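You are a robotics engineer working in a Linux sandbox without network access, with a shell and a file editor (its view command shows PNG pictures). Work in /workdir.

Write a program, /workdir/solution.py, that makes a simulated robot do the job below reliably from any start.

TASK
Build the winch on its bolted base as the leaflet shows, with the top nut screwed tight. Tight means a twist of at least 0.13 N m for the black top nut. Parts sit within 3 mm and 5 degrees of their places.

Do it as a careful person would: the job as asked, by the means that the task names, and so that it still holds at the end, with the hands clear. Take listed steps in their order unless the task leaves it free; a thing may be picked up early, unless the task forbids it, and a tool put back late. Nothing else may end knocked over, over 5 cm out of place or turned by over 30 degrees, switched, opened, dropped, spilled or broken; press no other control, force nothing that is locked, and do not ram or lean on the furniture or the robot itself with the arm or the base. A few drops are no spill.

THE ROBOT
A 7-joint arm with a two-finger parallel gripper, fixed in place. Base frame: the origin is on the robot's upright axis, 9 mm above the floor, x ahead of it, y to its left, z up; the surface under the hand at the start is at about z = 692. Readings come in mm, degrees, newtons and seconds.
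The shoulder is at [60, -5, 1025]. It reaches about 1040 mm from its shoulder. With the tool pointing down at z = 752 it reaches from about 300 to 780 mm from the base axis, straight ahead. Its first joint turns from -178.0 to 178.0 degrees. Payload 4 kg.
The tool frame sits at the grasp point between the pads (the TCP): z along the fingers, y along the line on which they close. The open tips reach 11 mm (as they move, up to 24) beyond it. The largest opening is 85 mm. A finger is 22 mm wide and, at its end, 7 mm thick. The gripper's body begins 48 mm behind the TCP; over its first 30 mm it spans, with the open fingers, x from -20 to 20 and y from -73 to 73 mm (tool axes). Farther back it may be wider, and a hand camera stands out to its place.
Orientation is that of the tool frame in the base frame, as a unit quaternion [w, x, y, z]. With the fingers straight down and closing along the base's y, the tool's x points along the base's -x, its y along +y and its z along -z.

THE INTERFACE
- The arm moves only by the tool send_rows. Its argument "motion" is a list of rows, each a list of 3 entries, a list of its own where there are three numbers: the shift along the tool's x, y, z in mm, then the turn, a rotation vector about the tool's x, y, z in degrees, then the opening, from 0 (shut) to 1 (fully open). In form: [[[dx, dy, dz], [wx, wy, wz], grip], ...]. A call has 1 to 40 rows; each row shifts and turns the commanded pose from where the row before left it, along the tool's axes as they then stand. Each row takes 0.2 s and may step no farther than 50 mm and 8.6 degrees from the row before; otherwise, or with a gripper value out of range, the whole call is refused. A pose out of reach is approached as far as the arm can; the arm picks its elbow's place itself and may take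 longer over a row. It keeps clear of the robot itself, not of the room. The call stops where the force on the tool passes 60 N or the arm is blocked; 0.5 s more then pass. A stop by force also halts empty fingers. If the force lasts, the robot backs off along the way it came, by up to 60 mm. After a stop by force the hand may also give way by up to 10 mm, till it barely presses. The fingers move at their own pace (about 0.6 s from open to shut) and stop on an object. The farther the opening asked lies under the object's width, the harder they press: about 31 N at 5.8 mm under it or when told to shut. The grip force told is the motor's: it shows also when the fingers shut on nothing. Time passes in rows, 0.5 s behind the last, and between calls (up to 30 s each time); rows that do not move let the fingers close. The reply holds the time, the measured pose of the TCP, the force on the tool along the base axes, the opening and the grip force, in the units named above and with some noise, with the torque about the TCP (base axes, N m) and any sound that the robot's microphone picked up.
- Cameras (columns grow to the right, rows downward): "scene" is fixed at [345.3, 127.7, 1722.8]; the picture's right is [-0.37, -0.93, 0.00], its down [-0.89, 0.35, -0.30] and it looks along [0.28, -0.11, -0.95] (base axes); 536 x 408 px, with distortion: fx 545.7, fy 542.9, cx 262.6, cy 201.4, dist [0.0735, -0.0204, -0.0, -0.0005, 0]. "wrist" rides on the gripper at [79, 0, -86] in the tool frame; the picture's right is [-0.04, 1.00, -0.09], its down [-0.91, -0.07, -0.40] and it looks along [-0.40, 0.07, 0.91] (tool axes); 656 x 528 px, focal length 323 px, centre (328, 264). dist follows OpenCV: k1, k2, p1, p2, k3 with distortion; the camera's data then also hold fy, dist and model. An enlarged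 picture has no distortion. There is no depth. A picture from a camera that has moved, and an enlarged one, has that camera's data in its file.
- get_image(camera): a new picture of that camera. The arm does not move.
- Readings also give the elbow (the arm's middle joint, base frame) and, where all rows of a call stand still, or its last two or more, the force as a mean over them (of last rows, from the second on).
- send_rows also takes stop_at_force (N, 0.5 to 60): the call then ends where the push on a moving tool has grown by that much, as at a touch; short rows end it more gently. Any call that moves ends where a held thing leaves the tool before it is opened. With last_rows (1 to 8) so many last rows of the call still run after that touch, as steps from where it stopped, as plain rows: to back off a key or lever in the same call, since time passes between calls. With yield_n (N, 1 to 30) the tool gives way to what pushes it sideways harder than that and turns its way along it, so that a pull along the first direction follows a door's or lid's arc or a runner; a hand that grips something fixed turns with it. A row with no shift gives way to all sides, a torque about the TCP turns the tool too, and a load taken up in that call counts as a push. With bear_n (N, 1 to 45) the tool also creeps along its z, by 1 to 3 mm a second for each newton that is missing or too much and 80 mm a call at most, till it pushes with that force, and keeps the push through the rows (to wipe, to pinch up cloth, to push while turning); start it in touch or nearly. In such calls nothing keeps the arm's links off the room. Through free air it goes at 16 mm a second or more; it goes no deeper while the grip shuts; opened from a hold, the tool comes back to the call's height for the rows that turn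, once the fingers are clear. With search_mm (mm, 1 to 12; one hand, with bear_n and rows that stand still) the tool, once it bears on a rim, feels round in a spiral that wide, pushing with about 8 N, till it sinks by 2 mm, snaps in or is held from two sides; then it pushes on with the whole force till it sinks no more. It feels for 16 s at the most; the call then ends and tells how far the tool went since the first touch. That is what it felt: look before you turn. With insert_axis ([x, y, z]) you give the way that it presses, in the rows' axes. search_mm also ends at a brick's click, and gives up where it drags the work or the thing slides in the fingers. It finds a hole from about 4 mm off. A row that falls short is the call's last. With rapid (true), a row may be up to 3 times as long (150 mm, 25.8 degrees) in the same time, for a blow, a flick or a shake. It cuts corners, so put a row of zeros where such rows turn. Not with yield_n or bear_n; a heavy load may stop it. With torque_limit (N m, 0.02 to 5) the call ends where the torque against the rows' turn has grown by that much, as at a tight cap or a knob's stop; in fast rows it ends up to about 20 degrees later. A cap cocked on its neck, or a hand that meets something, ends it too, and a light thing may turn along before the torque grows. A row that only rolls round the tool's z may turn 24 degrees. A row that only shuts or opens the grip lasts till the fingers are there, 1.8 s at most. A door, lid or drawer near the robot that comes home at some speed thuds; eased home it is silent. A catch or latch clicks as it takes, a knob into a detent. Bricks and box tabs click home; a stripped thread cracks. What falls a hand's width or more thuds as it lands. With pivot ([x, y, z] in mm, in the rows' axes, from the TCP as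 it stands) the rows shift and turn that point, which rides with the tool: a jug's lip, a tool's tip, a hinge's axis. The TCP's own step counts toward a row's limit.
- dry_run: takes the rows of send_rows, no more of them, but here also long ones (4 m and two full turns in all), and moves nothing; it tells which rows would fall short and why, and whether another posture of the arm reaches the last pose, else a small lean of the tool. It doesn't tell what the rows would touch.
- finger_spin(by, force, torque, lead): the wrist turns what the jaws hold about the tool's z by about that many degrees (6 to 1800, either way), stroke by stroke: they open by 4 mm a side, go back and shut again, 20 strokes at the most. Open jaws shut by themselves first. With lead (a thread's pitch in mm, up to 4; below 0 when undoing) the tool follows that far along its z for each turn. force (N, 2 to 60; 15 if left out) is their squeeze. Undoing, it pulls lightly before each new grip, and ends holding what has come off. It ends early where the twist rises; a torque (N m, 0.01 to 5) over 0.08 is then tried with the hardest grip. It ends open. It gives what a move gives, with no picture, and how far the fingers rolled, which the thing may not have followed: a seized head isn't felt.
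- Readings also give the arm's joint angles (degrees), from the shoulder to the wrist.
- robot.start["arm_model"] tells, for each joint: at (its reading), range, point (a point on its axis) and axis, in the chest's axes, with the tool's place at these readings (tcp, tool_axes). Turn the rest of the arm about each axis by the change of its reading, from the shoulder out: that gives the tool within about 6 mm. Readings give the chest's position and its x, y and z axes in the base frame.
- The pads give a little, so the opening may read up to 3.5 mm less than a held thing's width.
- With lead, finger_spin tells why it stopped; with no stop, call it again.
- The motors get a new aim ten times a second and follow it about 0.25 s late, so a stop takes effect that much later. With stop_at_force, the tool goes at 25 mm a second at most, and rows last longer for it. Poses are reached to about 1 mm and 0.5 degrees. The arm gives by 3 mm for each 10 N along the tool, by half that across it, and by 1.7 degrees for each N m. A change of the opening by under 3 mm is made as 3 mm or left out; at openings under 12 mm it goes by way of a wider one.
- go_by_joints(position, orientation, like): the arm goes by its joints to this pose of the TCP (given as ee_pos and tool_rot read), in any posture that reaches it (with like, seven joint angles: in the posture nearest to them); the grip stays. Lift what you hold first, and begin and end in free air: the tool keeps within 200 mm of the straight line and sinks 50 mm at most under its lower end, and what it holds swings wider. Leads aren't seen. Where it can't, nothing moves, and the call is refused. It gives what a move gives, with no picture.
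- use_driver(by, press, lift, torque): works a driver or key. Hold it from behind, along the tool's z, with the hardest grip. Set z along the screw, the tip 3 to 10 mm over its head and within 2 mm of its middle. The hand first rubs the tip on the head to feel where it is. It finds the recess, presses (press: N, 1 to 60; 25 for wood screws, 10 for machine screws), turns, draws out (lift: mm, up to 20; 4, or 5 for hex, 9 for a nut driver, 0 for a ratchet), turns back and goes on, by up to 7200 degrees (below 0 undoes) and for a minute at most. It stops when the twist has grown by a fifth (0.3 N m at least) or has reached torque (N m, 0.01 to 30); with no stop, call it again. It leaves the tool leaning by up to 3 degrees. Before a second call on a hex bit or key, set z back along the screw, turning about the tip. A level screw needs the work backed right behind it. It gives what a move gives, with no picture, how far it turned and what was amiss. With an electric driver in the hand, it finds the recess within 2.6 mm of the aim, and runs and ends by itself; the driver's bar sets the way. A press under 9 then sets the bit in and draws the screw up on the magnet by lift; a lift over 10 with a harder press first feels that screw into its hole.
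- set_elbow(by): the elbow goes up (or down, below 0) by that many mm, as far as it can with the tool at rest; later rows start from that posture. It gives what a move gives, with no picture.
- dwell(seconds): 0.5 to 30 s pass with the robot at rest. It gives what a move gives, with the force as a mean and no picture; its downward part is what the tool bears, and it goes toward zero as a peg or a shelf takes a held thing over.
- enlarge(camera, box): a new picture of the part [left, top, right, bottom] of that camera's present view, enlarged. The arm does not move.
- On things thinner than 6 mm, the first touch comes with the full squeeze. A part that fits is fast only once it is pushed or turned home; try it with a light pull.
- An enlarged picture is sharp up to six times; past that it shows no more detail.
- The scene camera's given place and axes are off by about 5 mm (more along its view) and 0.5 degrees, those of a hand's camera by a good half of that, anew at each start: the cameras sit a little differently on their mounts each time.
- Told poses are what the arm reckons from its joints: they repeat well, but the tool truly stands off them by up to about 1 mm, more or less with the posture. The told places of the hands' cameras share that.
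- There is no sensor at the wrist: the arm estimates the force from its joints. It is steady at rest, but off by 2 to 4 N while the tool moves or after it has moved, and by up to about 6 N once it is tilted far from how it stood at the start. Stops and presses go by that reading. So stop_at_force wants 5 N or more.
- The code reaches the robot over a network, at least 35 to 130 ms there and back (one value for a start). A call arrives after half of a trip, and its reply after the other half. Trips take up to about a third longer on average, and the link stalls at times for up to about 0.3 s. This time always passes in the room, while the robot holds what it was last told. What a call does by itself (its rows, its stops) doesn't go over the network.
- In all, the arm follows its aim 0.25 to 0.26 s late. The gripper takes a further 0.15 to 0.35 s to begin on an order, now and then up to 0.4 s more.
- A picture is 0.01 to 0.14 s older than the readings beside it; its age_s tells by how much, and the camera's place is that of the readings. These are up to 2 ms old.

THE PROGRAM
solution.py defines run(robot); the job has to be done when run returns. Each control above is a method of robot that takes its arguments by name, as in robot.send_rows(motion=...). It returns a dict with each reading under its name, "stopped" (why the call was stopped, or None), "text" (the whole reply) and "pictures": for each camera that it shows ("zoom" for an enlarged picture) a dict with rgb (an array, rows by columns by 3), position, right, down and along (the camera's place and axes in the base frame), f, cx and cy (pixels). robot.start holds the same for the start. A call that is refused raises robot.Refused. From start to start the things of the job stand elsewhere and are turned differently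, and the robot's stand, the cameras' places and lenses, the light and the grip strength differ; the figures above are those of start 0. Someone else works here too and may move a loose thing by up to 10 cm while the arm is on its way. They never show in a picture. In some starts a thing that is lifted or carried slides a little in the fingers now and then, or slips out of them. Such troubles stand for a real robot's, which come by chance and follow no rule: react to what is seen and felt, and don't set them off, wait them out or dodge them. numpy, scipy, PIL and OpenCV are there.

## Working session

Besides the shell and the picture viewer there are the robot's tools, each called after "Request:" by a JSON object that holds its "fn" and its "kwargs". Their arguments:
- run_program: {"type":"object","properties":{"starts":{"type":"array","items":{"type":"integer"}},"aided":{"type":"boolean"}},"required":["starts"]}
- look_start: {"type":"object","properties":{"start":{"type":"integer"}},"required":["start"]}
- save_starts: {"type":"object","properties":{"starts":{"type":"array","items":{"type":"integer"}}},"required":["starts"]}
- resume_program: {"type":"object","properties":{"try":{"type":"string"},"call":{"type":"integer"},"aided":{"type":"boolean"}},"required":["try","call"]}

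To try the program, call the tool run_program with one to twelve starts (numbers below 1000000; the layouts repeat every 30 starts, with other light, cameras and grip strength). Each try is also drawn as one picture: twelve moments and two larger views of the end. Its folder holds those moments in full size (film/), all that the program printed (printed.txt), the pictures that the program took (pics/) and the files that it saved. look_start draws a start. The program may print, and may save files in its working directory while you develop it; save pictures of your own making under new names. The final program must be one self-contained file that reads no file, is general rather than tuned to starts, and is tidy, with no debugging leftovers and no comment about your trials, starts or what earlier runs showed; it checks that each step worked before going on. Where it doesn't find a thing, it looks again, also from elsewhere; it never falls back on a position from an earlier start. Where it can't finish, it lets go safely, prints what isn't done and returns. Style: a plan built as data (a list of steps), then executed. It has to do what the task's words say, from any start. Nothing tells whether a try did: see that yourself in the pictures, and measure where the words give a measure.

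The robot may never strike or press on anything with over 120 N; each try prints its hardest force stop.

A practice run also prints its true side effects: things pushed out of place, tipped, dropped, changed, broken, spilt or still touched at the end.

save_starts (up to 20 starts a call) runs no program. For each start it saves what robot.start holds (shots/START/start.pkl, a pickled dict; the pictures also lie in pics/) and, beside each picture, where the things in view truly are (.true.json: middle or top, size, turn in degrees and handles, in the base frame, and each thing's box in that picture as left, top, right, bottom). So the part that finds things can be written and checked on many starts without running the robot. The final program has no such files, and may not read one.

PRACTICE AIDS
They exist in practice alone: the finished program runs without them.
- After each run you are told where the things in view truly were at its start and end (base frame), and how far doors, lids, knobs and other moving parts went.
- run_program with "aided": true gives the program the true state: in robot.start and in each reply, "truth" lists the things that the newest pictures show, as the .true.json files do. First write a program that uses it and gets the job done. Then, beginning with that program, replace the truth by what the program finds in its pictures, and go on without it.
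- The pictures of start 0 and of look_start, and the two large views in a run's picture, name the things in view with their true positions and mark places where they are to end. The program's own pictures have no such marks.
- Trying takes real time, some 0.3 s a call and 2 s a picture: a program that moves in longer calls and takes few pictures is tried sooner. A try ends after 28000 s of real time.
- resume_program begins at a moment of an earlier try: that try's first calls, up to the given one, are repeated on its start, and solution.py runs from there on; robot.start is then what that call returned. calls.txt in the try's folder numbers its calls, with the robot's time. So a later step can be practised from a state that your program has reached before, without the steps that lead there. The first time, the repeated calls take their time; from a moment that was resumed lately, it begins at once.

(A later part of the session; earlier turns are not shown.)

```bash
cd /workdir && cat src/parts/70_steps.py
```

```text
# ---------------------------------------------------------------- the steps

SQUEEZE = 9.0  # how far under a part's width the fingers are told to shut
THREAD_PITCH, NUT_SEAT = 1.5, 110.0
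TIGHT_TORQUE = 0.13  # N m
STOP_TORQUE = 0.5  # N m; what ends a stroke, well over the joints' friction that shows in the reading
LONGEST_THREAD = 1900.0  # degrees; past them the pads are slipping on a seated nut, and half that torque will do


class Fitter:
    """Does the steps of the plan. Each step raises Trouble unless it has seen or felt that it worked."""

    def __init__(self, robot, kinds):
        self.bench = Bench(robot, kinds)
        self.arm = self.bench.arm
        self.attempt = 0
        self.lay = None  # the axes that the held part had on the table

    def prepare(self):
        """Finds everything roughly, calibrates the camera, and then finds everything again more exactly."""
        bench = self.bench
        views = bench.find_base()
        for calibrated in (False, True):
            if calibrated:
                bench.calibrate()
                dbg("base", bench.base.pose.p.round(1), bench.base.scale.round(3), "yaw %.1f" % bench.base.pose.yaw)  #DBG
            bench.leaflet, bench.loose = find_leaflet(views, bench.base), []
            bench.take_stock(views)
        views.clear()
        if bench.missing():
            bench.survey()

    def locate(self, kind):
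        """A loose part of this kind, freshly measured; the table is looked over again if need be."""
        bench = self.bench
        for _ in range(2):
            surveyed = bench.stale or all(part.kind is not kind for part in bench.loose)
            if surveyed:
                bench.survey()
            part = next((bench.inspect(part) for part in bench.loose if part.kind is kind), None)
            bench.stale = part is None or bench.stale and not surveyed
            if not bench.stale:
                return part
        raise Trouble(f"the {kind.name} can't be found")

    def has_hold_of(self, part):
        return self.arm.gap > part.width - 0.6 * SQUEEZE

    def check_grip(self):
        held = self.bench.held
        if not self.has_hold_of(held):
            self.bench.held, self.bench.stale = None, True
            raise Trouble(f"the {held.kind.name} isn't in the fingers")

    def measure_held(self):
        """Looks how the part sits in the fingers. Returns how far it is from where it was thought to be."""
        bench, arm = self.bench, self.arm
        self.check_grip()
        expected = bench.held.at(arm.tool @ bench.held.pose)
        seen = fit_held(expected, bench.close_look(expected.outline, 10))
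        if seen is None:
            raise Trouble(f"the {expected.kind.name} can't be made out in the fingers")
        dbg("  held", ((seen.pose.p - expected.pose.p) @ turn([0, 0, arm.tool.yaw])).round(1), turn_vector(seen.pose.R @ expected.pose.R.T).round(1))  #DBG
        bench.held = expected.at(arm.tool.inverse() @ seen.pose)
        return length(seen.outline - expected.outline).max()

    def pick(self, part, hold):
        bench, arm = self.bench, self.arm
        dbg("pick", part.kind.name, "cost %.1f tilt %.0f twist %.0f spare %.0f" % (hold.cost, np.degrees(np.arcsin(hold.tool.R[2, 0])), twist(hold.tool), hold.gap - hold.width), "width %.0f" % hold.width)  #DBG
        rise = way_out(hold.tool) * 22
        arm.set_gap(hold.gap)
        bench.travel(hold.tool.shifted(rise + UP * 6))
        arm.sink_to(hold.tool.shifted(rise))
        views, others = [bench.close_look(part.outline)], bench.neighbours(part)
        seen = fit(part, views, slack((2, 2, 0)), others)
        dbg("  before", (seen.pose.p - part.pose.p).round(2), "support %.2f" % support(seen, views, others, play=0.5))  #DBG
        if views_of(seen, views, others) and support(seen, views, others, play=0.5) < 0.3:
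            raise Trouble(f"the {part.kind.name} has moved")
        if arm.move(hold.tool.shifted(seen.pose.p - part.pose.p), 4, stop_at_force=9):
            if arm.tool.p[2] > hold.tool.p[2] + 2:
                raise Trouble(f"the fingers met something at the {part.kind.name}")
        arm.set_gap(hold.width - SQUEEZE)
        bench.loose.remove(part)
        bench.held = Thing(part.kind, centred(arm.tool.inverse() @ seen.pose), part.scale, hold.width)
        self.lay = part.pose.R
        self.check_grip()
        arm.move(arm.tool.shifted(UP * 20), 5)
        self.check_grip()

    def lower(self, goal):
        """Lowers the held part till it rests. Returns whether the tool has come down to the goal."""
        for _ in range(5):
            before = self.arm.tool.p[2]
            stopped = self.arm.move(goal.shifted(-1.5 * UP), 3, stop_at_force=10)
            dbg("  lower", (self.arm.tool.p - goal.p).round(1), self.arm.force, "gap %.1f" % (self.arm.gap - self.bench.held.width), (stopped or "")[:40])  #DBG
            self.check_grip()
            if self.arm.tool.p[2] < goal.p[2] + 1.5 or self.arm.tool.p[2] > before - 0.7 or not stopped:
                break
        return self.arm.tool.p[2] < goal.p[2] + 5

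    def set_down(self, targets, mouth):
        """Brings the held part to one of the targets, straight down from above the height mouth. Returns the hold."""
        bench, arm = self.bench, self.arm
        for aside in ((0, 0, 0), (0, 0, 0), (0, 0, 0), (1.3, 0, 0), (-1.3, 0, 0), (0, 1.3, 0), (0, -1.3, 0)):
            hold = plan_setting(bench, bench.held, targets)
            if hold is None:
                raise Trouble(f"there is no room to set the {bench.held.kind.name} down as it is held")
            target = bench.held.at(hold.tool @ bench.held.pose)
            rise = UP * (max(mouth - target.pose.p[2], 0) + 11)
            bench.travel(bench.in_plain_view(hold.tool.shifted(rise)))
            if self.measure_held() < 3:
                goal = target.pose @ bench.held.pose.inverse()
                goal = goal.shifted(turn([0, 0, goal.yaw]) @ aside)
                arm.sink_to(goal.shifted(rise - 6 * UP))
                if self.lower(goal):
                    return hold
                arm.move(goal.shifted(rise), 5)
        raise Trouble(f"the {bench.held.kind.name} doesn't go down")

    def let_go(self, gap):
        held, self.bench.held = self.bench.held, None
        part = Thing(held.kind, self.arm.tool @ held.pose, held.scale)
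        self.arm.set_gap(gap)
        self.arm.move(self.arm.tool.shifted(way_out(self.arm.tool) * 24), 8)
        return part

    def put_aside(self):
        """Sets the held part on a free spot of the table, upright if it can."""
        bench = self.bench
        for poses in ways_to_rest(bench, bench.held, self.lay):
            if plan_setting(bench, bench.held, poses):
                break
        part = self.let_go(self.set_down(poses, poses[0].p[2] + 5).gap)
        dbg("parked lean %.0f low %.1f" % (part.pose.lean, part.bounds[0][2] - bench.table))  #DBG
        if part.pose.lean < 25:
            bench.loose.insert(0, part)
        else:
            bench.stale = True

    def shove(self, part):
        """Pushes a loose part away from what leaves the fingers no room."""
        bench, arm = self.bench, self.arm
        push = plan_shove(bench, part)
        if push is None:
            raise Trouble(f"the {part.kind.name} can't be got at")
        dbg("shove", part.kind.name, (push[1].p - push[0].p).round(), "level %.0f" % (push[0].p[2] - 24 - bench.table))  #DBG
        arm.set_gap(0)
        bench.travel(push[0].shifted(UP * 28))
        if not arm.move(push[0], 4, stop_at_force=9):
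            bench.loose.remove(part)
            arm.move(push[1], 2, stop_at_force=9)

    def park(self, part):
        """Moves a loose part to a free spot of the table."""
        dbg("park", part.kind.name)  #DBG
        bench = self.bench
        seen = bench.inspect(part)
        hold = seen and plan_removal(bench, seen, self.attempt)
        bench.stale |= not hold
        if hold:
            self.pick(seen, hold)
            self.put_aside()
        elif seen:
            self.shove(seen)

    def take(self, kind, targets, tilts):
        """Picks up a part so that it can be set at one of the targets, and first makes room for that."""
        bench = self.bench
        for _ in range(5):
            part = self.locate(kind)
            in_the_way = lying_on(bench, part) + [other for other in lying_on_base(bench) if other is not part]
            hold = None if in_the_way else plan_pick(bench, part, targets, tilts, self.attempt)
            if hold:
                return self.pick(part, hold)
            self.park(in_the_way[0] if in_the_way else what_to_move(bench, part, targets, tilts))
        raise Trouble(f"there is no way to take the {kind.name}")

    def check_seat(self, seat, mouth, least_support=0.45):
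        """Whether a part is seen on its seat. One that hangs above the seat is noted as loose."""
        bench = self.bench
        views, others = bench.look_at(seat, mouth), bench.neighbours(seat)
        part = fit_on_guide(seat, mouth, views, others, least_support)
        if part is None:
            return False
        off = seat.pose.inverse() @ part.pose
        dbg("  seat", off.p.round(1), "lean %.1f yaw %.1f" % (off.lean, off.yaw))  #DBG
        if length(off.p) < SEAT_PLAY and off.lean < 4 and (seat.kind is not FEEDER or abs(off.yaw) < 3):
            bench.fitted.append(seat)
            return True
        bench.loose.insert(0, part)
        return False

    def mount(self, kind, place, guide_top=POST_TOP):
        """Slides a part down the post or a pin onto its seat; the nut is started on its thread."""
        base = self.bench.base
        seat, mouth = Thing(kind, Pose(base.place(place), base.pose.R), base.scale), base.place(UP * guide_top)[2]
        if self.attempt and kind in self.bench.missing() and self.check_seat(seat, mouth, 0.65):
            return
        targets = [seat.pose] if kind is FEEDER else [upright(seat.pose.p, yaw) for yaw in range(0, 360, 15)]
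        self.take(kind, targets, (0,) if kind is NUT else tuple(TILTS))
        hold = self.set_down(targets, mouth)
        if kind is NUT:
            self.arm.move(self.arm.tool.shifted(-1.5 * UP))
            self.screw(seat, range(7, 266, 7), torque_limit=STOP_TORQUE)
        self.let_go(hold.gap)
        if not self.check_seat(seat, mouth):
            raise Trouble(f"the {kind.name} isn't on its seat")

    def screw(self, nut, angles, **options):
        """Turns the gripped nut through these angles, as far as there is room. Returns how far, and why it stopped."""
        bench, arm = self.bench, self.arm
        start, axis = arm.tool, bench.base.pose.p
        lead = -UP * THREAD_PITCH * bench.base.scale[2] / 360
        poses = [upright(axis + lead * angle, -angle) @ start.shifted(-axis) for angle in angles]
        poses = list(takewhile(partial(has_room_to_turn, bench, nut), poses))
        stopped = arm.follow(poses, **options)
        dbg("  screw %.0f" % (twist(start) - twist(arm.tool)), "z %.1f" % (arm.tool.p[2] - bench.table), arm.force, (stopped or "")[:40])  #DBG
        return twist(start) - twist(arm.tool), stopped

    def tighten(self):
        """Screws the nut down stroke by stroke, till it bears twice the twist asked for with the hand at rest."""
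        bench, arm = self.bench, self.arm
        nut, seat = bench.fitted[-1], bench.base.place(UP * NUT_SEAT)[2]
        turned = 0.0
        arm.set_gap(nut.width + 12)
        for _ in range(40):
            start = stroke_start(bench, nut)
            bench.travel(start.shifted(UP * 6))
            arm.sink_to(start)
            arm.set_gap(nut.width - SQUEEZE)
            if not self.has_hold_of(nut):
                raise Trouble("the nut isn't in the fingers")
            limit = STOP_TORQUE if turned < LONGEST_THREAD else STOP_TORQUE / 2
            angle, stopped = self.screw(nut, range(5, 195, 5), torque_limit=limit)
            turned += angle
            sunk = nut.pose.p[2] - THREAD_PITCH * nut.scale[2] * angle / 360
            nut = bench.fitted[-1] = nut.at(nut.pose.at_height(max(sunk, seat)))
            for _ in range(10):
                if stopped and arm.torque < STOP_TORQUE:
                    self.screw(nut, [0.7])
            loaded = arm.torque
            arm.set_gap(nut.width + 12)
            dbg("  twist %.2f" % (loaded - arm.torque))  #DBG
            if stopped and loaded - arm.torque > 2 * TIGHT_TORQUE:
                break
        else:
            raise Trouble("the nut doesn't get tight")
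        bench.fitted.pop()
        if not self.check_seat(nut.at(nut.pose.at_height(seat)), seat + 8):
            bench.fitted.append(nut)
            bench.loose = [part for part in bench.loose if part.kind is not NUT]
            raise Trouble("the nut is tight before it is down")

    def withdraw(self):
        """Leaves the hand empty and well above the work; a held part is set down first."""
        bench, arm = self.bench, self.arm
        try:
            if bench.held:
                self.check_grip()
                self.put_aside()
        except (Trouble, bench.robot.Refused):
            if bench.held:
                arm.move(arm.tool.at_height(bench.table), 4, stop_at_force=8)
                self.let_go(bench.held.width + 14)
            bench.stale = True
        arm.set_gap(max(arm.opening, arm.gap + 6))
        bench.rise()


# ---------------------------------------------------------------- the plan

Step = namedtuple("Step", "title action arguments", defaults=((),))

PLAN = [
    Step("find the base and the parts", Fitter.prepare),
    Step("put a gear on the left pin", Fitter.mount, (GEAR, (-PIN_OFFSET, 0, DISC_TOP), PIN_TOP)),
    Step("put a gear on the right pin", Fitter.mount, (GEAR, (PIN_OFFSET, 0, DISC_TOP), PIN_TOP)),
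    Step("put on the thrust washer", Fitter.mount, (WASHER, (0, 0, 32.2))),
    Step("put on the lower bearing", Fitter.mount, (BEARING, (0, 0, 35.5))),
    Step("put on the spacer", Fitter.mount, (SPACER, (0, 0, 50.6))),
    Step("put on the upper bearing", Fitter.mount, (BEARING, (0, 0, 59.9))),
    Step("put on the drum", Fitter.mount, (DRUM, (0, 0, 20.5))),
    Step("put on the lower jaw", Fitter.mount, (LOWER_JAW, (0, 0, 77.1))),
    Step("put on the stripper ring", Fitter.mount, (RED_RING, (0, 0, 80.4))),
    Step("put on the upper jaw", Fitter.mount, (UPPER_JAW, (0, 0, 90.6))),
    Step("put on the feeder arm", Fitter.mount, (FEEDER, (0, 0, 102))),
    Step("start the top nut", Fitter.mount, (NUT, (0, 0, 115))),
    Step("screw the top nut tight", Fitter.tighten),
    Step("put in the spindle", Fitter.mount, (SPINDLE, (0, 0, 57.5))),
    Step("take the hand clear", Fitter.withdraw),
]
ATTEMPTS = 6


def run(robot):
    fitter = Fitter(robot, [step.arguments[0] for step in PLAN if step.action is Fitter.mount])
    for number, step in enumerate(PLAN):
        for fitter.attempt in range(ATTEMPTS):
            checkpoint(fitter, number)  #DBG
            try:
                step.action(fitter, *step.arguments)
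                break
            except (Trouble, robot.Refused) as trouble:
                print(f"{step.title}: {trouble}")
                fitter.withdraw()
        else:
            print("Not done:", "; ".join(left.title for left in PLAN[number:]))
            return
    print("The winch is built and its top nut is tight.")
```

```bash
cd /workdir && cat src/parts/40_arm.py src/parts/50_bench.py
```

```text
# ---------------------------------------------------------------- the arm

FELL_SHORT, NO_WAY = "the arm fell short", "there is no clear way"


class Arm:
    """Moves the tool to poses of the base frame and keeps the newest readings."""

    def __init__(self, robot):
        self.robot = robot
        self.read(robot.start)
        self.opening = min(self.gap, FULL_GAP)

    def read(self, reply):
        w, x, y, z = reply["tool_rot"]
        self.tool = Pose(reply["ee_pos"], Rotation.from_quat([x, y, z, w]).as_matrix())
        self.gap, self.elbow, self.joints = reply["finger_gap"], reply["elbow"], reply["joint angles"]
        self.torque = reply["moment"][2]
        self.force = np.array(reply["contact_force"])  #DBG
        return reply.get("stopped")

    def row(self, step):
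        return [step.p.tolist(), turn_vector(step.R).tolist(), self.opening / FULL_GAP]

    def follow(self, poses, **options):
        """Goes through the poses, one row each, and comes to rest. Returns why the move was stopped, if it was."""
        for first in range(0, len(poses), 38):
            leg = [self.tool, *poses[first:first + 38]]
            leg += leg[-1:] * 2
            rows = [self.row(before.inverse() @ after) for before, after in zip(leg, leg[1:])]
            stopped = self.read(self.robot.send_rows(motion=rows, **options))
            miss = leg[-1].inverse() @ self.tool
            if stopped or length(miss.p) > 8 or length(turn_vector(miss.R)) > 3:
                return stopped or FELL_SHORT
        return None

    def move(self, goal, step=40.0, **options):
        return self.follow(way(self.tool, goal, step), **options)

    def sink_to(self, goal, **options):
        """Comes down to the pose in two short legs, so that the joints' friction is taken up in that direction."""
        return self.move(goal.shifted(UP * 2.5), 4, **options) or self.move(goal, 4, **options)

    def raise_elbow(self):
        joints = arm_joints(self.tool)
        if joints and length(joints[0] - self.elbow) > 60:
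            self.read(self.robot.set_elbow(by=200))

    def go_by_joints(self, goal):
        """Goes to the pose in the posture with the elbow up and the wrist unwound, if the arm finds a way."""
        x, y, z, w = Rotation.from_matrix(goal.R).as_quat().tolist()
        like = [azimuth(goal.p), 35, 0, 85, 0, 50, -twist(goal)]
        with suppress(self.robot.Refused):
            self.read(self.robot.go_by_joints(position=goal.p.tolist(), orientation=[w, x, y, z], like=like))

    def set_gap(self, gap):
        self.opening = float(np.clip(gap, 0, FULL_GAP))
        self.read(self.robot.send_rows(motion=[self.row(Pose([0, 0, 0]))]))


# ---------------------------------------------------------------- the workplace

# Where the hand looks from at the height of its start: (radius, azimuth against the base's, tilt).
SURVEYS = [[(530, 0, 16), (560, -32, 14), (360, -33, 26), (320, 0, 7), (360, 33, 26), (560, 32, 14)],
           [(550, 14, 16), (600, 43, 10), (325, 22, 13), (325, -22, 13), (600, -43, 10), (550, -14, 16)]]
# Where the hand looks at the post's top from: (twist, tilt, the tool's place along its x and y, height).
CALIBRATION = [(0, 15, -20, 60, 140), (0, 15, -20, -60, 110), (-80, 20, -30, 40, 90), (-80, 0, 0, 0, 35),
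               (0, -18, 40, 0, 70), (0, 0, 0, 0, 35), (80, 0, 0, 0, 35), (80, 20, -30, -40, 90), (0, 25, -8, 0, 35)]
TABLE_BELOW_START = (200.0, 430.0)
ROOM = 18.0  # what the hand keeps clear of everything on its ways


class Bench:
    """What is known of the workplace, with the looks that tell it and the ways through it."""

    def __init__(self, robot, kinds):
        self.robot, self.arm = robot, Arm(robot)
        self.mount = Pose([0, 0, 0])
        self.lens = View(robot.start["pictures"]["wrist"], self.mount)
        self.bracket = self.arm.tool.inverse() @ self.lens.told
        self.ceiling = self.arm.tool.p[2]
        self.base = self.holder = self.leaflet = self.clutter = self.palette = None
        self.surveys = cycle(SURVEYS[::-1])
        self.bare = False  # where the last survey has seen bare table
        self.stale = False  # whether something has been seen to have moved
        self.wanted, self.loose, self.fitted = list(kinds), [], []
        self.held = None  # the part in the hand, with its pose in the tool frame

    def things(self, but=()):
        things = self.base, self.holder, self.leaflet, *self.loose, *self.fitted
        return [thing for thing in things if thing and thing not in but]

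    def neighbours(self, part, but=()):
        return [thing for thing in self.things([part, *but]) if thing.distance(part.top) < 120]

    def missing(self):
        kinds = list(self.wanted)
        for part in self.loose + self.fitted:
            kinds.remove(part.kind)
        return kinds

    @property
    def table(self):
        return self.base.pose.p[2]

    def distance(self, points, but=(), far=ROOM):
        """How far each point is from whatever stands on the table, as far as that matters."""
        distance = np.minimum(self.clutter.distance(points), far)
        for thing in self.things(but):
            near = ((points > thing.bounds[0] - far) & (points < thing.bounds[1] + far)).all(1)
            if near.any():
                distance[near] = np.minimum(distance[near], thing.distance(points[near]))
        return distance

    def is_clear(self, poses, room=ROOM):
        points = hand_points(round(self.arm.opening), 9.0)
        if self.held:
            points = np.vstack([points, self.held.outline[::3]])
        return all(self.distance(pose.apply(points)).min() >= room for pose in poses)

    def tightness(self, tool, gap, but=()):
        """How cramped the hand is at this pose: zero with room to spare, and infinite where it may touch."""
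        points = hand_points(round(gap))
        need = 0.5 + 0.035 * (points[:, 2].max() - points[:, 2])
        points = tool.apply(points)
        if (points[:, 2] - need).min() < self.table or (self.distance(points, but) < need).any():
            return np.inf
        room = min((self.distance(points + way_out(tool) * rise, but) - need).min() for rise in (4, 20))
        return 0.15 * max(6 - room, 0) ** 2 if room > 0 else np.inf

    def has_room(self, tool, gap, but):
        return self.tightness(tool, gap, but) < np.inf

    def route(self, start, goal):
        """The poses up, across and down: by the lowest clear way, else by the highest narrow one, else None."""
        rises = np.array([0, 10, 25, *range(50, 350, 35)])
        ends = [np.unique(np.minimum(pose.p[2] + rises, self.table + 380)) for pose in (start, goal)]
        for room in (ROOM, ROOM / 4):
            for first, last in sorted(product(*ends), key=sum, reverse=room < ROOM):
                up, over = start.at_height(first), goal.at_height(last)
                poses = way(start, up, 20) + [up] + way(up, over) + [over] + way(over, goal, 20)
                if all(arm_joints(pose, 0) for pose in poses[2:]) and self.is_clear([up, over, *way(up, over, 15)], room):
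                    return poses
        return None

    def can_reach(self, pose):
        return self.is_clear([pose]) and self.route(self.arm.tool, pose) is not None

    def go(self, goal):
        poses = self.route(self.arm.tool, goal)
        return self.arm.follow(poses) if poses else NO_WAY

    def travel(self, goal):
        """Goes to the goal; failing that, or with the wrist wound up, once more from a fresh posture high up."""
        stopped = self.go(goal)
        if stopped in (FELL_SHORT, NO_WAY) or not stopped and abs(self.arm.joints[4]) > 115:
            dbg("unwind", self.arm.joints, stopped)  #DBG
            station = self.station(500, azimuth(self.base.pose.p), 18)
            if not self.go(station):
                self.arm.go_by_joints(station)
            stopped = self.go(goal)
            dbg("unwound", self.arm.joints)  #DBG
        if stopped:
            raise Trouble(f"the hand didn't arrive: {stopped}")
        self.arm.raise_elbow()

    def view(self, picture):
        return View(picture, self.mount, self.arm.tool, self.arm.gap)

    def wide_look(self):
        view = self.view(self.robot.get_image(camera="wrist")["pictures"]["wrist"])
        view.name_colours(self.palette)
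        return view

    def enlarged(self, corner, size):
        return self.robot.enlarge(camera="wrist", box=[int(n) for n in (*corner, *corner + size)])["pictures"]["zoom"]

    def sharp_look(self):
        """The whole view at twice the size, joined from four pictures."""
        half = self.lens.size // 2
        pictures = [self.enlarged(half * corner, half) for corner in ((0, 0), (1, 0), (0, 1), (1, 1))]
        a, b, c, d = (picture["rgb"] for picture in pictures)
        view = self.view({**pictures[0], "rgb": joined(joined(a, b, 1), joined(c, d, 1), 0)})
        self.palette = view.name_colours(self.palette)
        return view

    def close_look(self, points, border=8.0):
        """An enlarged picture of these points."""
        points = (self.arm.tool @ self.bracket @ self.mount).inverse().apply(points)
        low, high = (self.lens.to_pixels(points + [side, side, 0]) for side in (-border, border))
        size = np.rint(self.lens.size * np.clip(((high.max(0) - low.min(0)) / self.lens.size).max(), 1 / 6, 0.9))
        corner = np.rint(np.clip((low.min(0) + high.max(0) - size) / 2, 0, self.lens.size - size))
        return self.view(self.enlarged(corner, size))

    def station(self, radius, direction, tilt):
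        return Pose(polar(radius, direction, self.ceiling) + SHOULDER * [1, 1, 0], pointing_down(direction, tilt))

    def look_from(self, stations, direction):
        views = []
        self.arm.set_gap(FULL_GAP)
        for radius, aside, tilt in stations:
            station = self.station(radius, direction + aside, tilt)
            if self.base is None:
                self.arm.move(station)
            elif self.can_reach(station):
                self.travel(station)
            views.append(self.sharp_look())
        return views

    def find_base(self):
        """Looks for the base where the scene camera shows it, then to either side of that."""
        levels = self.ceiling - np.arange(*TABLE_BELOW_START, 4)
        scene = View(self.robot.start["pictures"]["scene"], Pose([0, 0, 0]))
        scene.name_colours()
        patch, middle = (azimuth(scene.hit(pixel, levels.mean())) for pixel in (scene.widest_wood()[0], scene.centre))
        self.base, self.loose = None, []
        for direction in (patch, middle, middle - 25, middle + 25):
            self.arm.move(self.arm.tool.at_height(self.ceiling + 50))
            self.arm.go_by_joints(self.station(400, direction, 0).shifted(UP * 50))
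            self.palette = None
            views = self.look_from(SURVEYS[0], direction)
            base = find_base(views, levels)
            if support(base, views) > 0.5:
                self.base, self.ceiling = base, base.pose.p[2] + 310
                return views
            self.mount.p, self.mount.R = np.zeros(3), np.eye(3)
        raise Trouble("the winch's base isn't in sight")

    def calibrate(self):
        """Measures the base and the camera's mount together, from all round the post."""
        top, views = self.base.place(raised(circle(12, 8), POST_TOP)), []
        for aside, tilt, *place in CALIBRATION:
            yaw = azimuth(top.mean(0)) + aside
            pose = Pose(upright(top.mean(0), yaw).apply(place), pointing_down(yaw, tilt))
            pose = next(filter(self.can_reach, (pose.shifted(UP * rise) for rise in (0, 10, 50, 90, 130))), None)
            if pose:
                self.travel(pose)
                views.append(self.close_look(top))
                if tilt:
                    views.append(self.close_look(self.base.place(raised(circle(62, 12), DISC_TOP)), 4))
        casting = Thing(CASTING, self.base.pose, self.base.scale)
        casting = best_match([casting], grid(steps(3, 1.5), steps(3, 1.5), steps(9, 1.5)), views, 3)
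        casting = fit(casting, views, slack(yaw=3, scale=0.03, mount=1), reaches=(5, 3, 1.5, 0.7, 0.4))
        if len(views) < 8 or support(casting, views, play=0.3) < 0.55:
            raise Trouble("the post can't be measured")
        self.base = Thing(BASE, casting.pose, casting.scale)

    def take_stock(self, views, odd=False):
        """Finds the holder, the parts still wanted and all else in these views."""
        chart = Chart(self.base.pose.p, views, self.bare)
        self.holder = find_holder(chart, self.base) or self.holder
        self.loose = [part for part in self.loose if not is_gone(part, views, self.neighbours(part))]
        self.loose += find_parts(self.missing(), chart, self.base.scale, self.things(), odd)
        self.clutter, self.bare, self.stale = Clutter(chart, self.things()), chart.table, False
        dbg("stock", len(self.loose), "missing", [kind.name for kind in self.missing()])  #DBG

    def rise(self):
        """Goes straight up, to the height of the surveys or as near to it as the arm reaches with ease."""
        poses = way(self.arm.tool, self.arm.tool.at_height(max(self.ceiling, self.arm.tool.p[2])), 20)
        self.arm.follow(list(takewhile(lambda pose: arm_joints(pose.shifted(UP * 50)), poses)))

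    def survey(self):
        """Looks over the table anew, and once more from elsewhere if a part stays missing."""
        self.rise()
        for odd in (False, True):
            self.take_stock(self.look_from(next(self.surveys), azimuth(self.base.pose.p)), odd)
            if not self.missing():
                break

    def hidden_share(self, part, eye):
        rays = np.linspace(part.face(2.0), eye, 40)
        return (self.distance(rays.reshape(-1, 3), [part]).reshape(40, -1).min(0) < 0).mean()

    def in_plain_view(self, tool):
        """The pose raised till the least of the held part is hidden from the camera."""
        return min((tool.shifted(UP * rise) for rise in range(0, 90, 15)),
                   key=lambda pose: self.hidden_share(self.held.at(pose @ self.held.pose), pose.apply(self.bracket.p)))

    def viewpoint(self, part, side):
        """A clear pose from which the camera sees the part from near by, and from this side."""
        best, least = None, np.inf
        slants = [(18, 0), (0, 50), (28, -60), (-12, 120), (34, -130)]
        for rank, ((tilt, outward), height, aside) in enumerate(product(slants, (200, 260, 340), (70, 120, 30))):
            axes = pointing_down(azimuth(part.top), tilt)
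            eye = upright(part.top, azimuth(part.top)).apply([outward, side * aside, height])
            pose = Pose(eye - axes @ self.bracket.p, axes)
            if rank < least and arm_joints(pose) and self.is_clear([pose]):
                cost = rank + 100 * self.hidden_share(part, eye)
                best, least = (pose, cost) if cost < least else (best, least)
        return best

    def look_at(self, part, up_to=-np.inf):
        """Enlarged pictures from either side of a part, and of the space above it up to some height."""
        views, points = [], np.vstack([part.outline, part.outline + UP * max(up_to - part.pose.p[2], 0)])
        poses = filter(None, (self.viewpoint(part, side) for side in (-1, 1)))
        for pose in sorted(poses, key=lambda pose: length(pose.p - self.arm.tool.p)):
            self.travel(pose)
            views.append(self.close_look(points, 12))
        if not views:
            raise Trouble(f"the {part.kind.name} can't be looked at")
        return views

    def check_surroundings(self, part):
        """Notes whether anything in view, this part aside, is no longer where it was."""
        view = self.wide_look()
        gone = [other for other in self.loose if other is not part and is_gone(other, [view], self.things([other]))
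                and self.clutter.distance(np.linspace(other.top, view.camera.p, 40)).min() > 10]
        self.stale |= bool(gone) or self.clutter.has_moved(view)
        if self.stale: dbg("moved", [other.kind.name for other in gone])  #DBG

    def inspect(self, part):
        """Measures a loose part anew from near by. Forgets it, and returns None, if it isn't there."""
        views, others = self.look_at(part), self.neighbours(part)
        self.check_surroundings(part)
        self.loose.remove(part)
        part = fit_loose(part, views, others)
        if part:
            self.loose.insert(0, part)
        return part
```

```bash
cd /workdir && cat src/parts/60_grasp.py; cat src/dev.py; cat tools/rep.sh
```

```text
# ---------------------------------------------------------------- choosing grips

# The costs of the fingers' tilts against a part's axis, and of how much wider than the part they open.
TILTS = {0: 0.0, 12: 0.3, 25: 0.5, -12: 0.9, 35: 1.2, -25: 1.8, -35: 2.6, 50: 3.0, -50: 4.0}
SPARES = {14: 0.0, 9: 0.5, 5: 2.0}
MOST_TWIST = 145.0
NOT_RIGHTING = 12.0  # the cost of a hold by which a toppled part can only be laid elsewhere
SHOVE = 28.0  # how far a part is pushed that leaves the fingers no room

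# The hand round a part, with the part's width there and the opening at which the hand comes or leaves.
Hold = namedtuple("Hold", "cost tool width gap", defaults=(None, None, None))


def grip_at(level, past_axis, tilt, width):
    """The tilted tool with the lowest corner of its pads at this level, and so far past the upright axis."""
    side, axes = np.copysign(1, tilt), pointing_down(0, tilt)
    return Pose([-side * past_axis, 0, level] - axes @ [-side * PAD_HALF_WIDTH, 0, tip_reach(width)], axes)


def grips(part, tilt):
    """The tool's poses in the part's frame with the pads on its flanks, from the best to the worst."""
    for level in np.linspace(*part.kind.grip[1:], 3) * part.scale[2]:
        flank = part.kind.face[1] * part.scale[2] - level
        past_axis = np.clip(0.3 * flank / np.tan(np.radians(max(abs(tilt), 0.1))), 3.5, PAD_HALF_WIDTH)
        yield grip_at(level, past_axis, tilt, part.width)


def handles(part):
    """The places and turns at which a part has its width, in groups that are alike for setting it down."""
    if part.kind is not FEEDER:
        return [[upright([0, 0, 0], yaw) for yaw in range(0, 360, 15)]]
    if part.width < 1.5 * BAR_WIDTH:
        return [[upright([BAR_MIDDLE * part.scale[0], 0, 0], end)] for end in (0, 180)]
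    return [[upright([0, 0, 0], end + yaw)] for yaw in (0, -15, 15, -28, 28) for end in (0, 180)]


def strain(tool):
    """The cost of the arm's posture; infinite where the tool can't get there or be lifted from there."""
    tilt = angle_between(tool.R[:, 2], -UP)
    if abs(twist(tool)) > MOST_TWIST - tilt or tilt > 56 or not all(map(arm_joints, (tool, tool.shifted(UP * 110)))):
        return np.inf
    return (twist(tool) / 85) ** 2 * (1 + tilt / 40)


def cheapest_hold(bench, part, options, but=()):
    """The best of these (cost, tool pose) options once the room for the hand is counted; None if none has room."""
    best = Hold(np.inf)
    for cost, tool in sorted(options, key=lambda option: option[0]):
        if cost >= best.cost - 0.2:
            break
        if bench.has_room(tool, part.width, [part, *but]):
            for spare, spare_cost in SPARES.items():
                if cost + spare_cost < best.cost:
                    gap = min(part.width + spare, FULL_GAP)
                    total = cost + spare_cost + bench.tightness(tool, gap, [part, *but])
                    best = Hold(total, tool, part.width, gap) if total < best.cost else best
    return best if best.tool else None


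def plan_setting(bench, held, targets, but=()):
    """The best hold that has the held part at one of the targets or, for want of room, just above it."""
    tools = [target @ held.pose.inverse() for target in targets]
    for early in (0, 4, 8, 14, 20, 27):
        hold = cheapest_hold(bench, held, [(strain(tool) + 1.5 * early, tool.shifted(UP * early)) for tool in tools], but)
        if hold:
            return hold
    return None


def plan_pick(bench, part, targets, tilts=tuple(TILTS), whim=0.0, but=()):
    """The best hold on a loose part with which it can be set at one of the targets. Whim varies the choice."""
    best, spins = Hold(np.inf), handles(part)
    for tilt in tilts:
        for (depth, grip), (rank, alike) in product(enumerate(grips(part, tilt)), enumerate(spins)):
            cost = TILTS[tilt] + 0.6 * depth + 0.1 * rank
            tools = [part.pose @ spin @ grip for spin in alike]
            strains = [strain(tool) + whim * np.random.random() for tool in tools] if cost < best.cost else [np.inf]
            if cost + min(strains) >= best.cost - 0.2:
                continue
            setting = plan_setting(bench, part.at((alike[0] @ grip).inverse()), targets, [part, *but])
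            options = [(cost + setting.cost + more, tool) for more, tool in zip(strains, tools)] if setting else []
            hold = cheapest_hold(bench, part, [option for option in options if option[0] < best.cost], but)
            best = hold if hold and hold.cost < best.cost else best
    return best if best.tool else None


def righted(held):
    """The axes nearest to upright that the hand can give a held part; None if it wouldn't fall upright from there."""
    axes = max((pointing_down(0, tilt) @ held.pose.R for tilt in steps(55, 5)), key=lambda axes: axes[2, 2])
    most_lean = 3 if held.kind is SPINDLE else heading([held.kind.face[1] * held.scale[2], held.width]) - 2
    return axes if angle_between(axes[:, 2], UP) < most_lean else None


def plan_righting(bench, part, whim=0.0, but=()):
    """The best hold on a toppled part, if possible one by which it can be tipped upright."""
    level, yaws, held = max(part.kind.grip[1:]), heading(part.pose.R[:, 2]) + np.array([0, 180]), part
    if part.kind is FEEDER:
        yaws = part.pose.yaw + 180 + steps(28, 14)
    elif part.kind in (LOWER_JAW, UPPER_JAW):
        level, yaws, held = 1.0, steps(180, 15), part.held_across(FLANGE_WIDTH)
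    if held.width > FULL_GAP - 2 or part.kind is DRUM:
        return None
    middle, options = part.place(UP * level), []
    depth = min(7, middle[2] - part.bounds[0][2] - 1.5, middle[2] - bench.table - 1.2)
    for yaw, (tilt, past_axis) in product(yaws, ((0, 11), (25, 5), (-25, 5), (35, 2.5), (-35, 2.5), (50, 0))):
        tool = upright(middle, yaw) @ grip_at(-depth, past_axis, tilt, held.width)
        axes = righted(held.at(tool.inverse() @ part.pose))
        cost = NOT_RIGHTING if axes is None else angle_between(axes[:, 2], UP) / 20
        options.append((cost + strain(tool) + whim * np.random.random(), tool))
    return cheapest_hold(bench, held, options, [part, *but])


def plan_removal(bench, part, whim=0.0, but=()):
    """The best hold by which a loose part can be put aside: the usual one, else a makeshift; None if there is none."""
    plan = partial(plan_pick, bench, targets=parking_poses(bench, part), whim=whim, but=[part, *but])
    hold = plan(part)
    if not hold and part.kind is FEEDER:
        hold = plan(part.held_across(BAR_WIDTH))
    if not hold and part.pose.lean > 50:
        hold = plan_righting(bench, part, whim, but)
    return hold


def plan_shove(bench, part):
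    """The start and the end of a low, level push with shut fingers after which a part can be taken, or None."""
    def frees(push):
        swept = np.concatenate(np.linspace(part.outline + 0.2 * push, part.outline + push, 5))
        moved = part.at(part.pose.shifted(0.8 * push))
        return bench.distance(swept, [part]).min() > -1.5 and plan_removal(bench, moved, but=[part])

    middle, levels = part.place(UP * max(part.kind.grip[1:])), np.arange(bench.table + 2, part.bounds[1][2] - 2, 2)
    pushes = filter(frees, np.random.permutation(raised(circle(SHOVE, 12), 0.0)))
    for level, push, tilt, yaw in product(levels, pushes, (0, 25), range(0, 360, 90)):
        tool = upright([*middle[:2], level], heading(push) + yaw) @ grip_at(0, PAD_HALF_WIDTH * (tilt == 0), tilt, 0)
        while part.distance(tool.apply(hand_points(0))).min() < 2.5:
            tool = tool.shifted(-unit(push))
        if strain(tool) < np.inf and all(bench.has_room(tool.shifted(t * push), 0, [part]) for t in (0, 0.5, 1)):
            return tool, tool.shifted(push)
    return None


def lying_on(bench, part):
    """The loose parts that this one would take along if it were lifted."""
    sweep = np.concatenate([part.outline + UP * rise for rise in range(3, 40, 2)])
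    return [other for other in bench.loose if other is not part and other.distance(sweep).min() < -1.6]


def lying_on_base(bench):
    """The loose parts that lie where the winch is to be."""
    return [part for part in bench.loose if length(bench.base.own(part.outline)[:, :2]).min() < 66]


def parking_poses(bench, part, axes=None):
    """Poses of the part on the freest spot of the table that is easily reached, lying as usual or with these axes."""
    places = bench.clutter.inner_table
    room = bench.distance(places + UP * 4, [part], far=110.0)
    stretch = np.abs(length(places[:, :2] - SHOULDER[:2]) - 480).clip(90)
    place = places[(room - 0.08 * length(places - bench.base.pose.p) - 0.4 * stretch).argmax()]
    resting = part.at(Pose([0, 0, 0], attitudes(part.kind, False)[0] if axes is None else axes))
    return [upright(place - UP * resting.bounds[0][2], yaw) @ resting.pose for yaw in range(0, 360, 15)]


def ways_to_rest(bench, held, lay):
    """Sets of poses for a held part, the best first: upright, tipping that way, handy for righting, with the axes lay."""
    yield parking_poses(bench, held)
    yield parking_poses(bench, held, righted(held))
    poses = parking_poses(bench, held, lay)
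    holds = [plan_righting(bench, Thing(held.kind, pose, held.scale)) for pose in poses]
    yield [pose for pose, hold in zip(poses, holds) if hold and hold.cost < NOT_RIGHTING]
    yield poses


def what_to_move(bench, part, targets, tilts):
    """The loose part to put aside where this one can't be taken to the targets as things lie: itself or a neighbour."""
    def nearness(other):
        return other.distance(np.array([part.top, targets[0].p])).min()

    others = sorted((other for other in bench.loose if other is not part and nearness(other) < 130), key=nearness)
    poses = parking_poses(bench, part)
    if plan_pick(bench, part.at(poses[0]), targets, tilts, but=[part]):
        if plan_pick(bench, part, poses):
            return part
        targets, tilts = poses, tuple(TILTS)
    return next((other for other in others if plan_pick(bench, part, targets, tilts, but=[other])), part)


def has_room_to_turn(bench, nut, tool):
    return abs(twist(tool)) < 105 and arm_joints(tool) and bench.has_room(tool, nut.width + 12, bench.fitted)


def stroke_start(bench, nut):
    """The tool's pose on the nut from which it can turn farthest clockwise."""
    tools = [upright(nut.pose.p, azimuth(nut.pose.p) - angle) @ next(grips(nut, 0)) for angle in steps(100, 5)]
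    runs, _ = ndimage.label([bool(has_room_to_turn(bench, nut, tool)) for tool in tools])
    if not runs.any():
        raise Trouble("there is no room to turn the nut")
    return tools[np.argmax(runs == np.bincount(runs[runs > 0]).argmax())]


_real_run = run
def checkpoint(fitter, number):
    import pickle
    b = fitter.bench
    th = lambda t: t and (t.kind.name, t.pose.p, t.pose.R, t.scale)
    dbg('=== step', number, PLAN[number].title, 'attempt', fitter.attempt)
    globals()['FITTER'] = fitter
def run(robot):
    import pickle, time
    log = []
    def strip(r):
        return {k: ({c: {a: b for a, b in p.items() if a != 'rgb'} for c, p in v.items()} if k == 'pictures' else v) for k, v in r.items()}
    class Rec:
        start = robot.start
        Refused = robot.Refused
        def __getattr__(self, name):
            def call(**kw):
                try:
                    r = getattr(robot, name)(**kw)
                except robot.Refused as e:
                    log.append((name, kw, str(e))); print('  #%d REFUSED' % (len(log) - 1), name, str(e)[:150]); raise
                log.append((name, kw, strip(r)))
                if name in ('enlarge', 'get_image') and 'FITTER' in globals():
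                    b = FITTER.bench; th = lambda t: t and (t.kind.name, t.pose.p, t.pose.R, t.scale)
                    log[-1][2]['bench'] = dict(mount=(b.mount.p, b.mount.R), base=th(b.base), holder=th(b.holder), leaflet=th(b.leaflet), held=th(b.held), loose=list(map(th, b.loose)), fitted=list(map(th, b.fitted)))
                    import sys; log[-1][2]['by'] = [sys._getframe(i).f_code.co_name for i in range(1, 6)]
                odd = [l for l in r['text'].split('\n') if any(w in l for w in ('sound', 'thud', 'crack', 'reach', 'left'))]
                if odd and name != 'set_elbow': print('  #%d' % (len(log) - 1), odd)
                return r
            return call
    log.append(('start', {}, strip(robot.start)))
    globals()['dbg'] = lambda *a: print('  #%d' % (len(log) - 1), *a)
    t0 = time.time()
    try:
        _real_run(Rec())
    finally:
        pickle.dump(log, open('log.pkl', 'wb'))
        print(' ' * 2500)
        print('real %.0f s, cpu %.0f s' % (time.time() - t0, time.process_time()), globals().get('SUMMARY', ''))
#!/bin/bash
# rep.sh RUN : the notable lines of each try
for d in /workdir/runs/$1_*; do echo "--- $(basename $d)"; grep -v "^  #[0-9]*  \|=== step\| pick \|^ *$" $d/printed.txt | grep -v "stock 13 missing \[\]" | sed 's/  */ /g' | cut -c1-${2:-170}; done
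```

```bash
cd /workdir && cat src/parts/30_vision.py
```

```text
# ---------------------------------------------------------------- pictures

# A tint is the logarithm of red and of blue over green. Colours are told by how they differ from the
# table: the ranges of that difference's direction, of its size (grey is at 1) and of the log brightness.
COLOURS = {"any": ((-180, 180), (0.0, 99), (-9, 9)),
           "table": ((-180, 180), (0.0, 0.58), (-0.9, 0.6)),
           "dark": ((10, 90), (0.5, 1.9), (-9, 0.0)),
           "bright": ((5, 90), (0.5, 2.6), (-0.25, 9)),
           "wood": ((-80, -5), (1.1, 99), (-9, 9)),
           "yellow": ((-80, -38), (1.8, 99), (-9, 9)),
           "red": ((-25, 25), (2.4, 99), (-9, 9)),
           "blue": ((92, 140), (1.2, 99), (-9, 9))}
GREEN_TO_GREY = 0.9 + 0.43j


def tint_and_shade(rgb):
    red, green, blue = (np.log(cv2.GaussianBlur(np.float32(channel), (0, 0), 1.2) + 3)
                        for channel in np.moveaxis(rgb, -1, 0))
    return red - green + 1j * (blue - green), (red + green + blue) / 3


def edge_field(rgb):
    """The squared strength of the edges, as a vector at twice the angle of their normal."""
    field = np.zeros((*rgb.shape[:2], 2), np.float32)
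    for channel in np.moveaxis(rgb, -1, 0):
        image = cv2.GaussianBlur(np.sqrt(channel, dtype=np.float32), (0, 0), 0.8)
        gx, gy = (cv2.Scharr(image, -1, *order, scale=1 / 32) for order in ((1, 0), (0, 1)))
        field[..., 0] += gx * gx - gy * gy
        field[..., 1] += 2 * gx * gy
    return field


def joined(a, b, axis):
    """Two neighbouring pictures as one, the brighter dimmed to the other's exposure."""
    gain = np.median((a.take(-1, axis) + 1.0) / (b.take(0, axis) + 1.0))
    return np.concatenate([cv2.convertScaleAbs(a, alpha=min(1 / gain, 1)), cv2.convertScaleAbs(b, alpha=min(gain, 1))], axis)


def sample(image, pixels, how=cv2.INTER_LINEAR):
    return cv2.remap(image, np.asarray(pixels, np.float32), None, how)


def doubled(normals):
    return np.stack([normals[:, 0] ** 2 - normals[:, 1] ** 2, 2 * normals[:, 0] * normals[:, 1]], 1)


class View:
    """A picture with its camera. The mount is the camera's true pose in the frame of its told one."""

    def __init__(self, picture, mount, tool=None, gap=FULL_GAP):
        self.rgb, self.mount, self.tool, self.gap = picture["rgb"], mount, tool, gap
        axes = np.transpose([picture["right"], picture["down"], picture["along"]])
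        self.told = Pose(picture["position"], Rotation.from_matrix(axes).as_matrix())
        self.focal, self.centre = picture["f"], np.array([picture["cx"], picture["cy"]]) - 0.5
        self.size = np.array(self.rgb.shape[1::-1])
        self.fingers = np.zeros(self.rgb.shape[:2], np.uint8)
        for block in finger_blocks(min(gap, FULL_GAP)) if tool else ():
            corners = self.told.inverse().apply(tool.apply(block_points(block, 10.0)))
            corners = (corners[corners[:, 2] > 15, None] + raised(circle(3.0, 8), 0.0)).reshape(-1, 3)
            if len(corners):
                cv2.fillConvexPoly(self.fingers, cv2.convexHull(self.to_pixels(corners).astype(np.int32)), 1)
        self.rough_fields, self.colours = {}, {}

    @property
    def camera(self):
        return self.told @ self.mount

    def to_pixels(self, points):
        return points[..., :2] / np.maximum(points[..., 2:], 1.0) * self.focal + self.centre

    def project(self, points, mount=None):
        return self.to_pixels((self.told @ (mount or self.mount)).inverse().apply(points))

    def hit(self, pixel, z):
        """Where the pixel's ray meets the level z."""
        ray = self.camera.R @ [*(pixel - self.centre) / self.focal, 1.0]
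        return self.camera.p + ray * (z - self.camera.p[2]) / ray[2]

    def pixel_size(self, point):
        return max(self.camera.inverse().apply(point)[2], 20.0) / self.focal

    def look_up(self, image, points):
        column, row = np.moveaxis(np.clip(np.rint(self.project(points)), 0, self.size - 1).astype(int), -1, 0)
        return image[row, column]

    def shows(self, points, solids=()):
        """Which points are in the picture, and hidden neither by the fingers nor by these solids."""
        pixels = self.project(points)
        between_pads = np.abs(self.tool.inverse().apply(points)[..., 1]) < self.gap / 2 - 1.5
        shown = ((pixels > 3) & (pixels < self.size - 4)).all(-1)
        shown &= between_pads | (self.look_up(self.fingers, points) == 0)
        for solid in solids:
            rest = points[shown]
            rays = rest + unit(self.camera.p - rest) * np.geomspace(0.4, 160, 26)[:, None, None]
            shown[shown] = solid.distance(rays).min(0) > -0.4
        return shown

    def edges_of(self, thing, others=()):
        """The visible edge points of a thing, in its own frame, and their normals in the picture."""
        points, directions = thing.edges(self.camera.p)
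        shown = self.shows(thing.place(points), [thing, *others])
        points, directions = points[shown], directions[shown]
        runs = unit(self.project(thing.place(points + 0.1 * directions)) - self.project(thing.place(points)))
        return points, runs[:, ::-1] * [1, -1]

    @cached_property
    def grain(self):
        return max(np.median(length(edge_field(self.rgb)[::4, ::4])), 0.001)

    def rough_field(self, level):
        """The edge field of the picture shrunk so many times, in which all clear edges count as 1000."""
        if level not in self.rough_fields:
            field = edge_field(cv2.resize(self.rgb, None, fx=1 / level, fy=1 / level, interpolation=cv2.INTER_AREA))
            strength = np.hypot(field[..., :1], field[..., 1:])
            field *= 1000 / (strength + max(12 * np.median(strength), 0.02))
            self.rough_fields[level] = cv2.GaussianBlur(field, (0, 0), 1.0).astype(np.int16)
        return self.rough_fields[level]

    def crossings(self, pixels, normals, reach):
        """The edges along each pixel's normal, in steps of half a pixel: how far off, and how far above the grain."""
        ways = steps(reach + 1, 0.5)
        (left, top), (right, bottom) = np.int32([pixels.min(0) - reach - 8, pixels.max(0) + reach + 9]).clip(0)
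        probes = pixels[:, None] + normals[:, None] * ways[:, None] - [left, top]
        field = sample(edge_field(self.rgb[top:bottom, left:right]), probes, cv2.INTER_CUBIC) / self.grain
        strength = np.sqrt(np.einsum("pwc,pc->pw", field, doubled(normals)).clip(0))
        before, here, after = strength[:, :-2], strength[:, 1:-1], strength[:, 2:]
        between = 0.25 * (before - after) / np.minimum(before - 2 * here + after, -1e-6)
        return ways[1:-1] + between.clip(-0.5, 0.5), here * ((here > before) & (here >= after) & (here > 2.5))

    def name_colours(self, palette=None):
        """Sorts the pixels by colour. Returns the palette, which is the table's tint and its distance from grey."""
        tint, shade = tint_and_shade(self.rgb)
        if palette is None:
            width, height = self.size // 6
            middle = tint[height:4 * height:8, width:5 * width:8].ravel()
            greenest = middle[np.argsort((middle / GREEN_TO_GREY).real)[:len(middle) // 3:5]]
            commonest = max(greenest, key=lambda one: (np.abs(greenest - one) < 0.02).sum())
            paleness = ((tint - commonest) / GREEN_TO_GREY).real
            palette = commonest, np.median(paleness[paleness >= min(0.08, paleness.max())])
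        offset = (tint - palette[0]) / palette[1]
        plain = (np.abs(offset) < 0.4) & (self.fingers == 0)
        measures = np.angle(offset, deg=True), np.abs(offset), shade - np.median(shade[plain] if plain.any() else shade)
        self.colours = {name: np.all([(low <= value) & (value <= high) for value, (low, high) in zip(measures, ranges)], 0)
                        for name, ranges in COLOURS.items()}
        return palette

    def cover(self, things):
        """The pixels that these things take up."""
        covered = np.zeros_like(self.fingers)
        for thing in things:
            corners = cv2.convexHull(self.project(thing.outline).clip(-9999, 9999).astype(np.int32))
            cv2.polylines(cv2.fillConvexPoly(covered, corners, 1), [corners], True, 1, 7)
        return covered > 0

    def widest_wood(self):
        """The middle and the radius, in pixels, of the widest patch of wood or brass that lies on the table."""
        wood = ndimage.binary_fill_holes(ndimage.binary_closing(self.colours["wood"], iterations=2))
        width = ndimage.distance_transform_edt(np.pad(wood, 1))[1:-1, 1:-1]
        on_table = cv2.blur(self.colours["table"].astype(np.float32), tuple(self.size // 2)) > 0.3
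        row, column = np.unravel_index((width * on_table).argmax(), wood.shape)
        return np.array([column, row], float), width[row, column] * on_table[row, column]


# ---------------------------------------------------------------- fitting shapes to pictures

INDEPENDENT_POINTS = 25  # the errors of one picture's edge points go together; they count as so many


def match(thing, shifts, views, step, others=()):
    """How well the thing's edges agree with the pictures at each of its shifts, which lie a step apart."""
    total, count = np.zeros(len(shifts)), np.zeros(len(shifts))
    middle = shifts.mean(0)
    thing, shifts = thing.at(thing.pose.shifted(middle)), shifts - middle
    for view in views:
        points, normals = view.edges_of(thing, others)
        if len(points) < 20:
            continue
        chosen = np.linspace(0, len(points) - 1, min(len(points), 64 + len(points) // 10)).astype(int)
        level = max(1, round(step / 3.5 / view.pixel_size(thing.pose.p)))
        lens = np.array([[view.focal, 0, 0], [0, view.focal, 0], [*(view.centre + 0.5 - level / 2), level]])
        spots = np.float32(view.camera.inverse().apply(thing.place(points[chosen])) @ lens)
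        moves = np.float32(shifts @ view.camera.R @ lens)
        weights = np.float32(doubled(normals[chosen])).ravel() / (1000 * len(chosen))
        for first in range(0, len(shifts), 2000):
            moved = spots + moves[first:first + 2000, None]
            field = sample(view.rough_field(level), moved[..., :2] / moved[..., 2:])
            total[first:first + 2000] += field.reshape(len(moved), -1) @ weights * len(points)
        count += len(points)
    return total / np.maximum(count, 1)


def best_of(variants, shifts, score):
    """Of these variants of a thing, the one with the highest score, at its best shift."""
    scores = np.array([score(variant, shifts) for variant in variants])
    variant, shift = np.unravel_index(scores.argmax(), scores.shape)
    return variants[variant].at(variants[variant].pose.shifted(shifts[shift]))


def best_match(variants, shifts, views, step, others=()):
    return best_of(variants, shifts, partial(match, views=views, step=step, others=others))


def slack(shift=(5, 5, 5), lean=0.0, yaw=0.0, scale=0.0, mount=0.0):
    """How far each figure of a fit is expected to change; those at zero are kept."""
    return np.array([*shift, lean, lean, yaw, scale, scale, *[4.0 * mount] * 3, *[0.5 * mount] * 3], float)


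def fit(thing, views, freedom, others=(), reaches=(2.5, 1.2, 0.6)):
    """The thing moved onto the edges of the pictures. Corrects the views' mount too, if that is free."""
    free, mount = freedom > 0, views[0].mount
    hub = thing.top if thing.kind.face else thing.pose.p

    def changed(values):
        change = np.zeros(len(freedom))
        change[free] = values * freedom[free]
        spin = thing.pose.R @ turn(change[3:6]) @ thing.pose.R.T
        pose = Pose(hub + change[:3], spin) @ thing.pose.shifted(-hub)
        return Thing(thing.kind, pose, thing.scale + change[[6, 6, 7]]), mount @ Pose(change[8:11], turn(change[11:]))

    values, nudges = np.zeros(free.sum()), np.eye(free.sum())
    for reach in np.repeat(reaches, 2):
        states = [changed(values + nudge) for nudge in (0, *nudges * 0.01)]
        rows = [np.zeros((0, len(values) + 2))]
        for view in views:
            points, normals = view.edges_of(states[0][0], others)
            if len(points) >= 10:
                pixels, *nudged = (view.project(moved.place(points), new_mount) for moved, new_mount in states)
                span = max(reach / view.pixel_size(thing.place(points.mean(0))), 2.0)
                ways, strengths = view.crossings(pixels, normals, span)
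                best = np.arange(len(points)), (np.sqrt(strengths) * np.exp(-(ways / span) ** 2)).argmax(1)
                ways, strengths = ways[best], strengths[best]
                slopes = ((np.array(nudged) - pixels) * normals).sum(-1).T / 0.01
                trust = np.minimum(strengths / 10, 1) * min(1.0, INDEPENDENT_POINTS / len(points))
                rows.append(np.column_stack([slopes * 4 / span, ways * 4 / span, trust]))
        slopes, (ways, trust) = np.vstack(rows)[:, :-2], np.vstack(rows)[:, -2:].T
        step = np.zeros(len(values))
        for tolerance in (4, 2, 1, 1, 1):
            weighted = slopes.T * trust / (1 + ((ways - slopes @ step) / tolerance) ** 2)
            step = np.linalg.solve(weighted @ slopes + nudges, weighted @ ways - values)
        values += step
    moved, new_mount = changed(values)
    mount.p, mount.R = new_mount.p, new_mount.R
    return moved


def support(thing, views, others=(), play=1.4):
    """The share of the thing's visible edges that the pictures show, each within some play of its place."""
    hits = count = 0
    for view in views:
        points, normals = view.edges_of(thing, others)
        if len(points) >= 25:
            size = view.pixel_size(thing.place(points.mean(0)))
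            near = max(0.25 / size, 0.5)
            shifts = grid(steps(1, 0.25), steps(1, 0.25)) * play / size
            edges = view.crossings(view.project(thing.place(points)), normals, 1.5 * play / size + near)[1] > 3.5
            edges = ndimage.maximum_filter1d(edges, 2 * round(2 * near) + 1, axis=1)
            columns = np.rint(2 * shifts @ normals.T).astype(int) + edges.shape[1] // 2
            hits += edges[np.arange(len(points)), columns].sum(1).max()
            count += len(points)
    return hits / max(count, 1)


def colour_share(thing, colour, views, others=()):
    """The share of the thing's top face, or of a toppled thing's body, that looks this colour."""
    points = thing.face() if thing.pose.lean < 50 else thing.face(-min(thing.kind.face[1] / 2, 8))
    hits = np.concatenate([view.look_up(view.colours[colour], points[view.shows(points, others)])
                           for view in views])
    return float(hits.mean()) if len(hits) else 0.0
```

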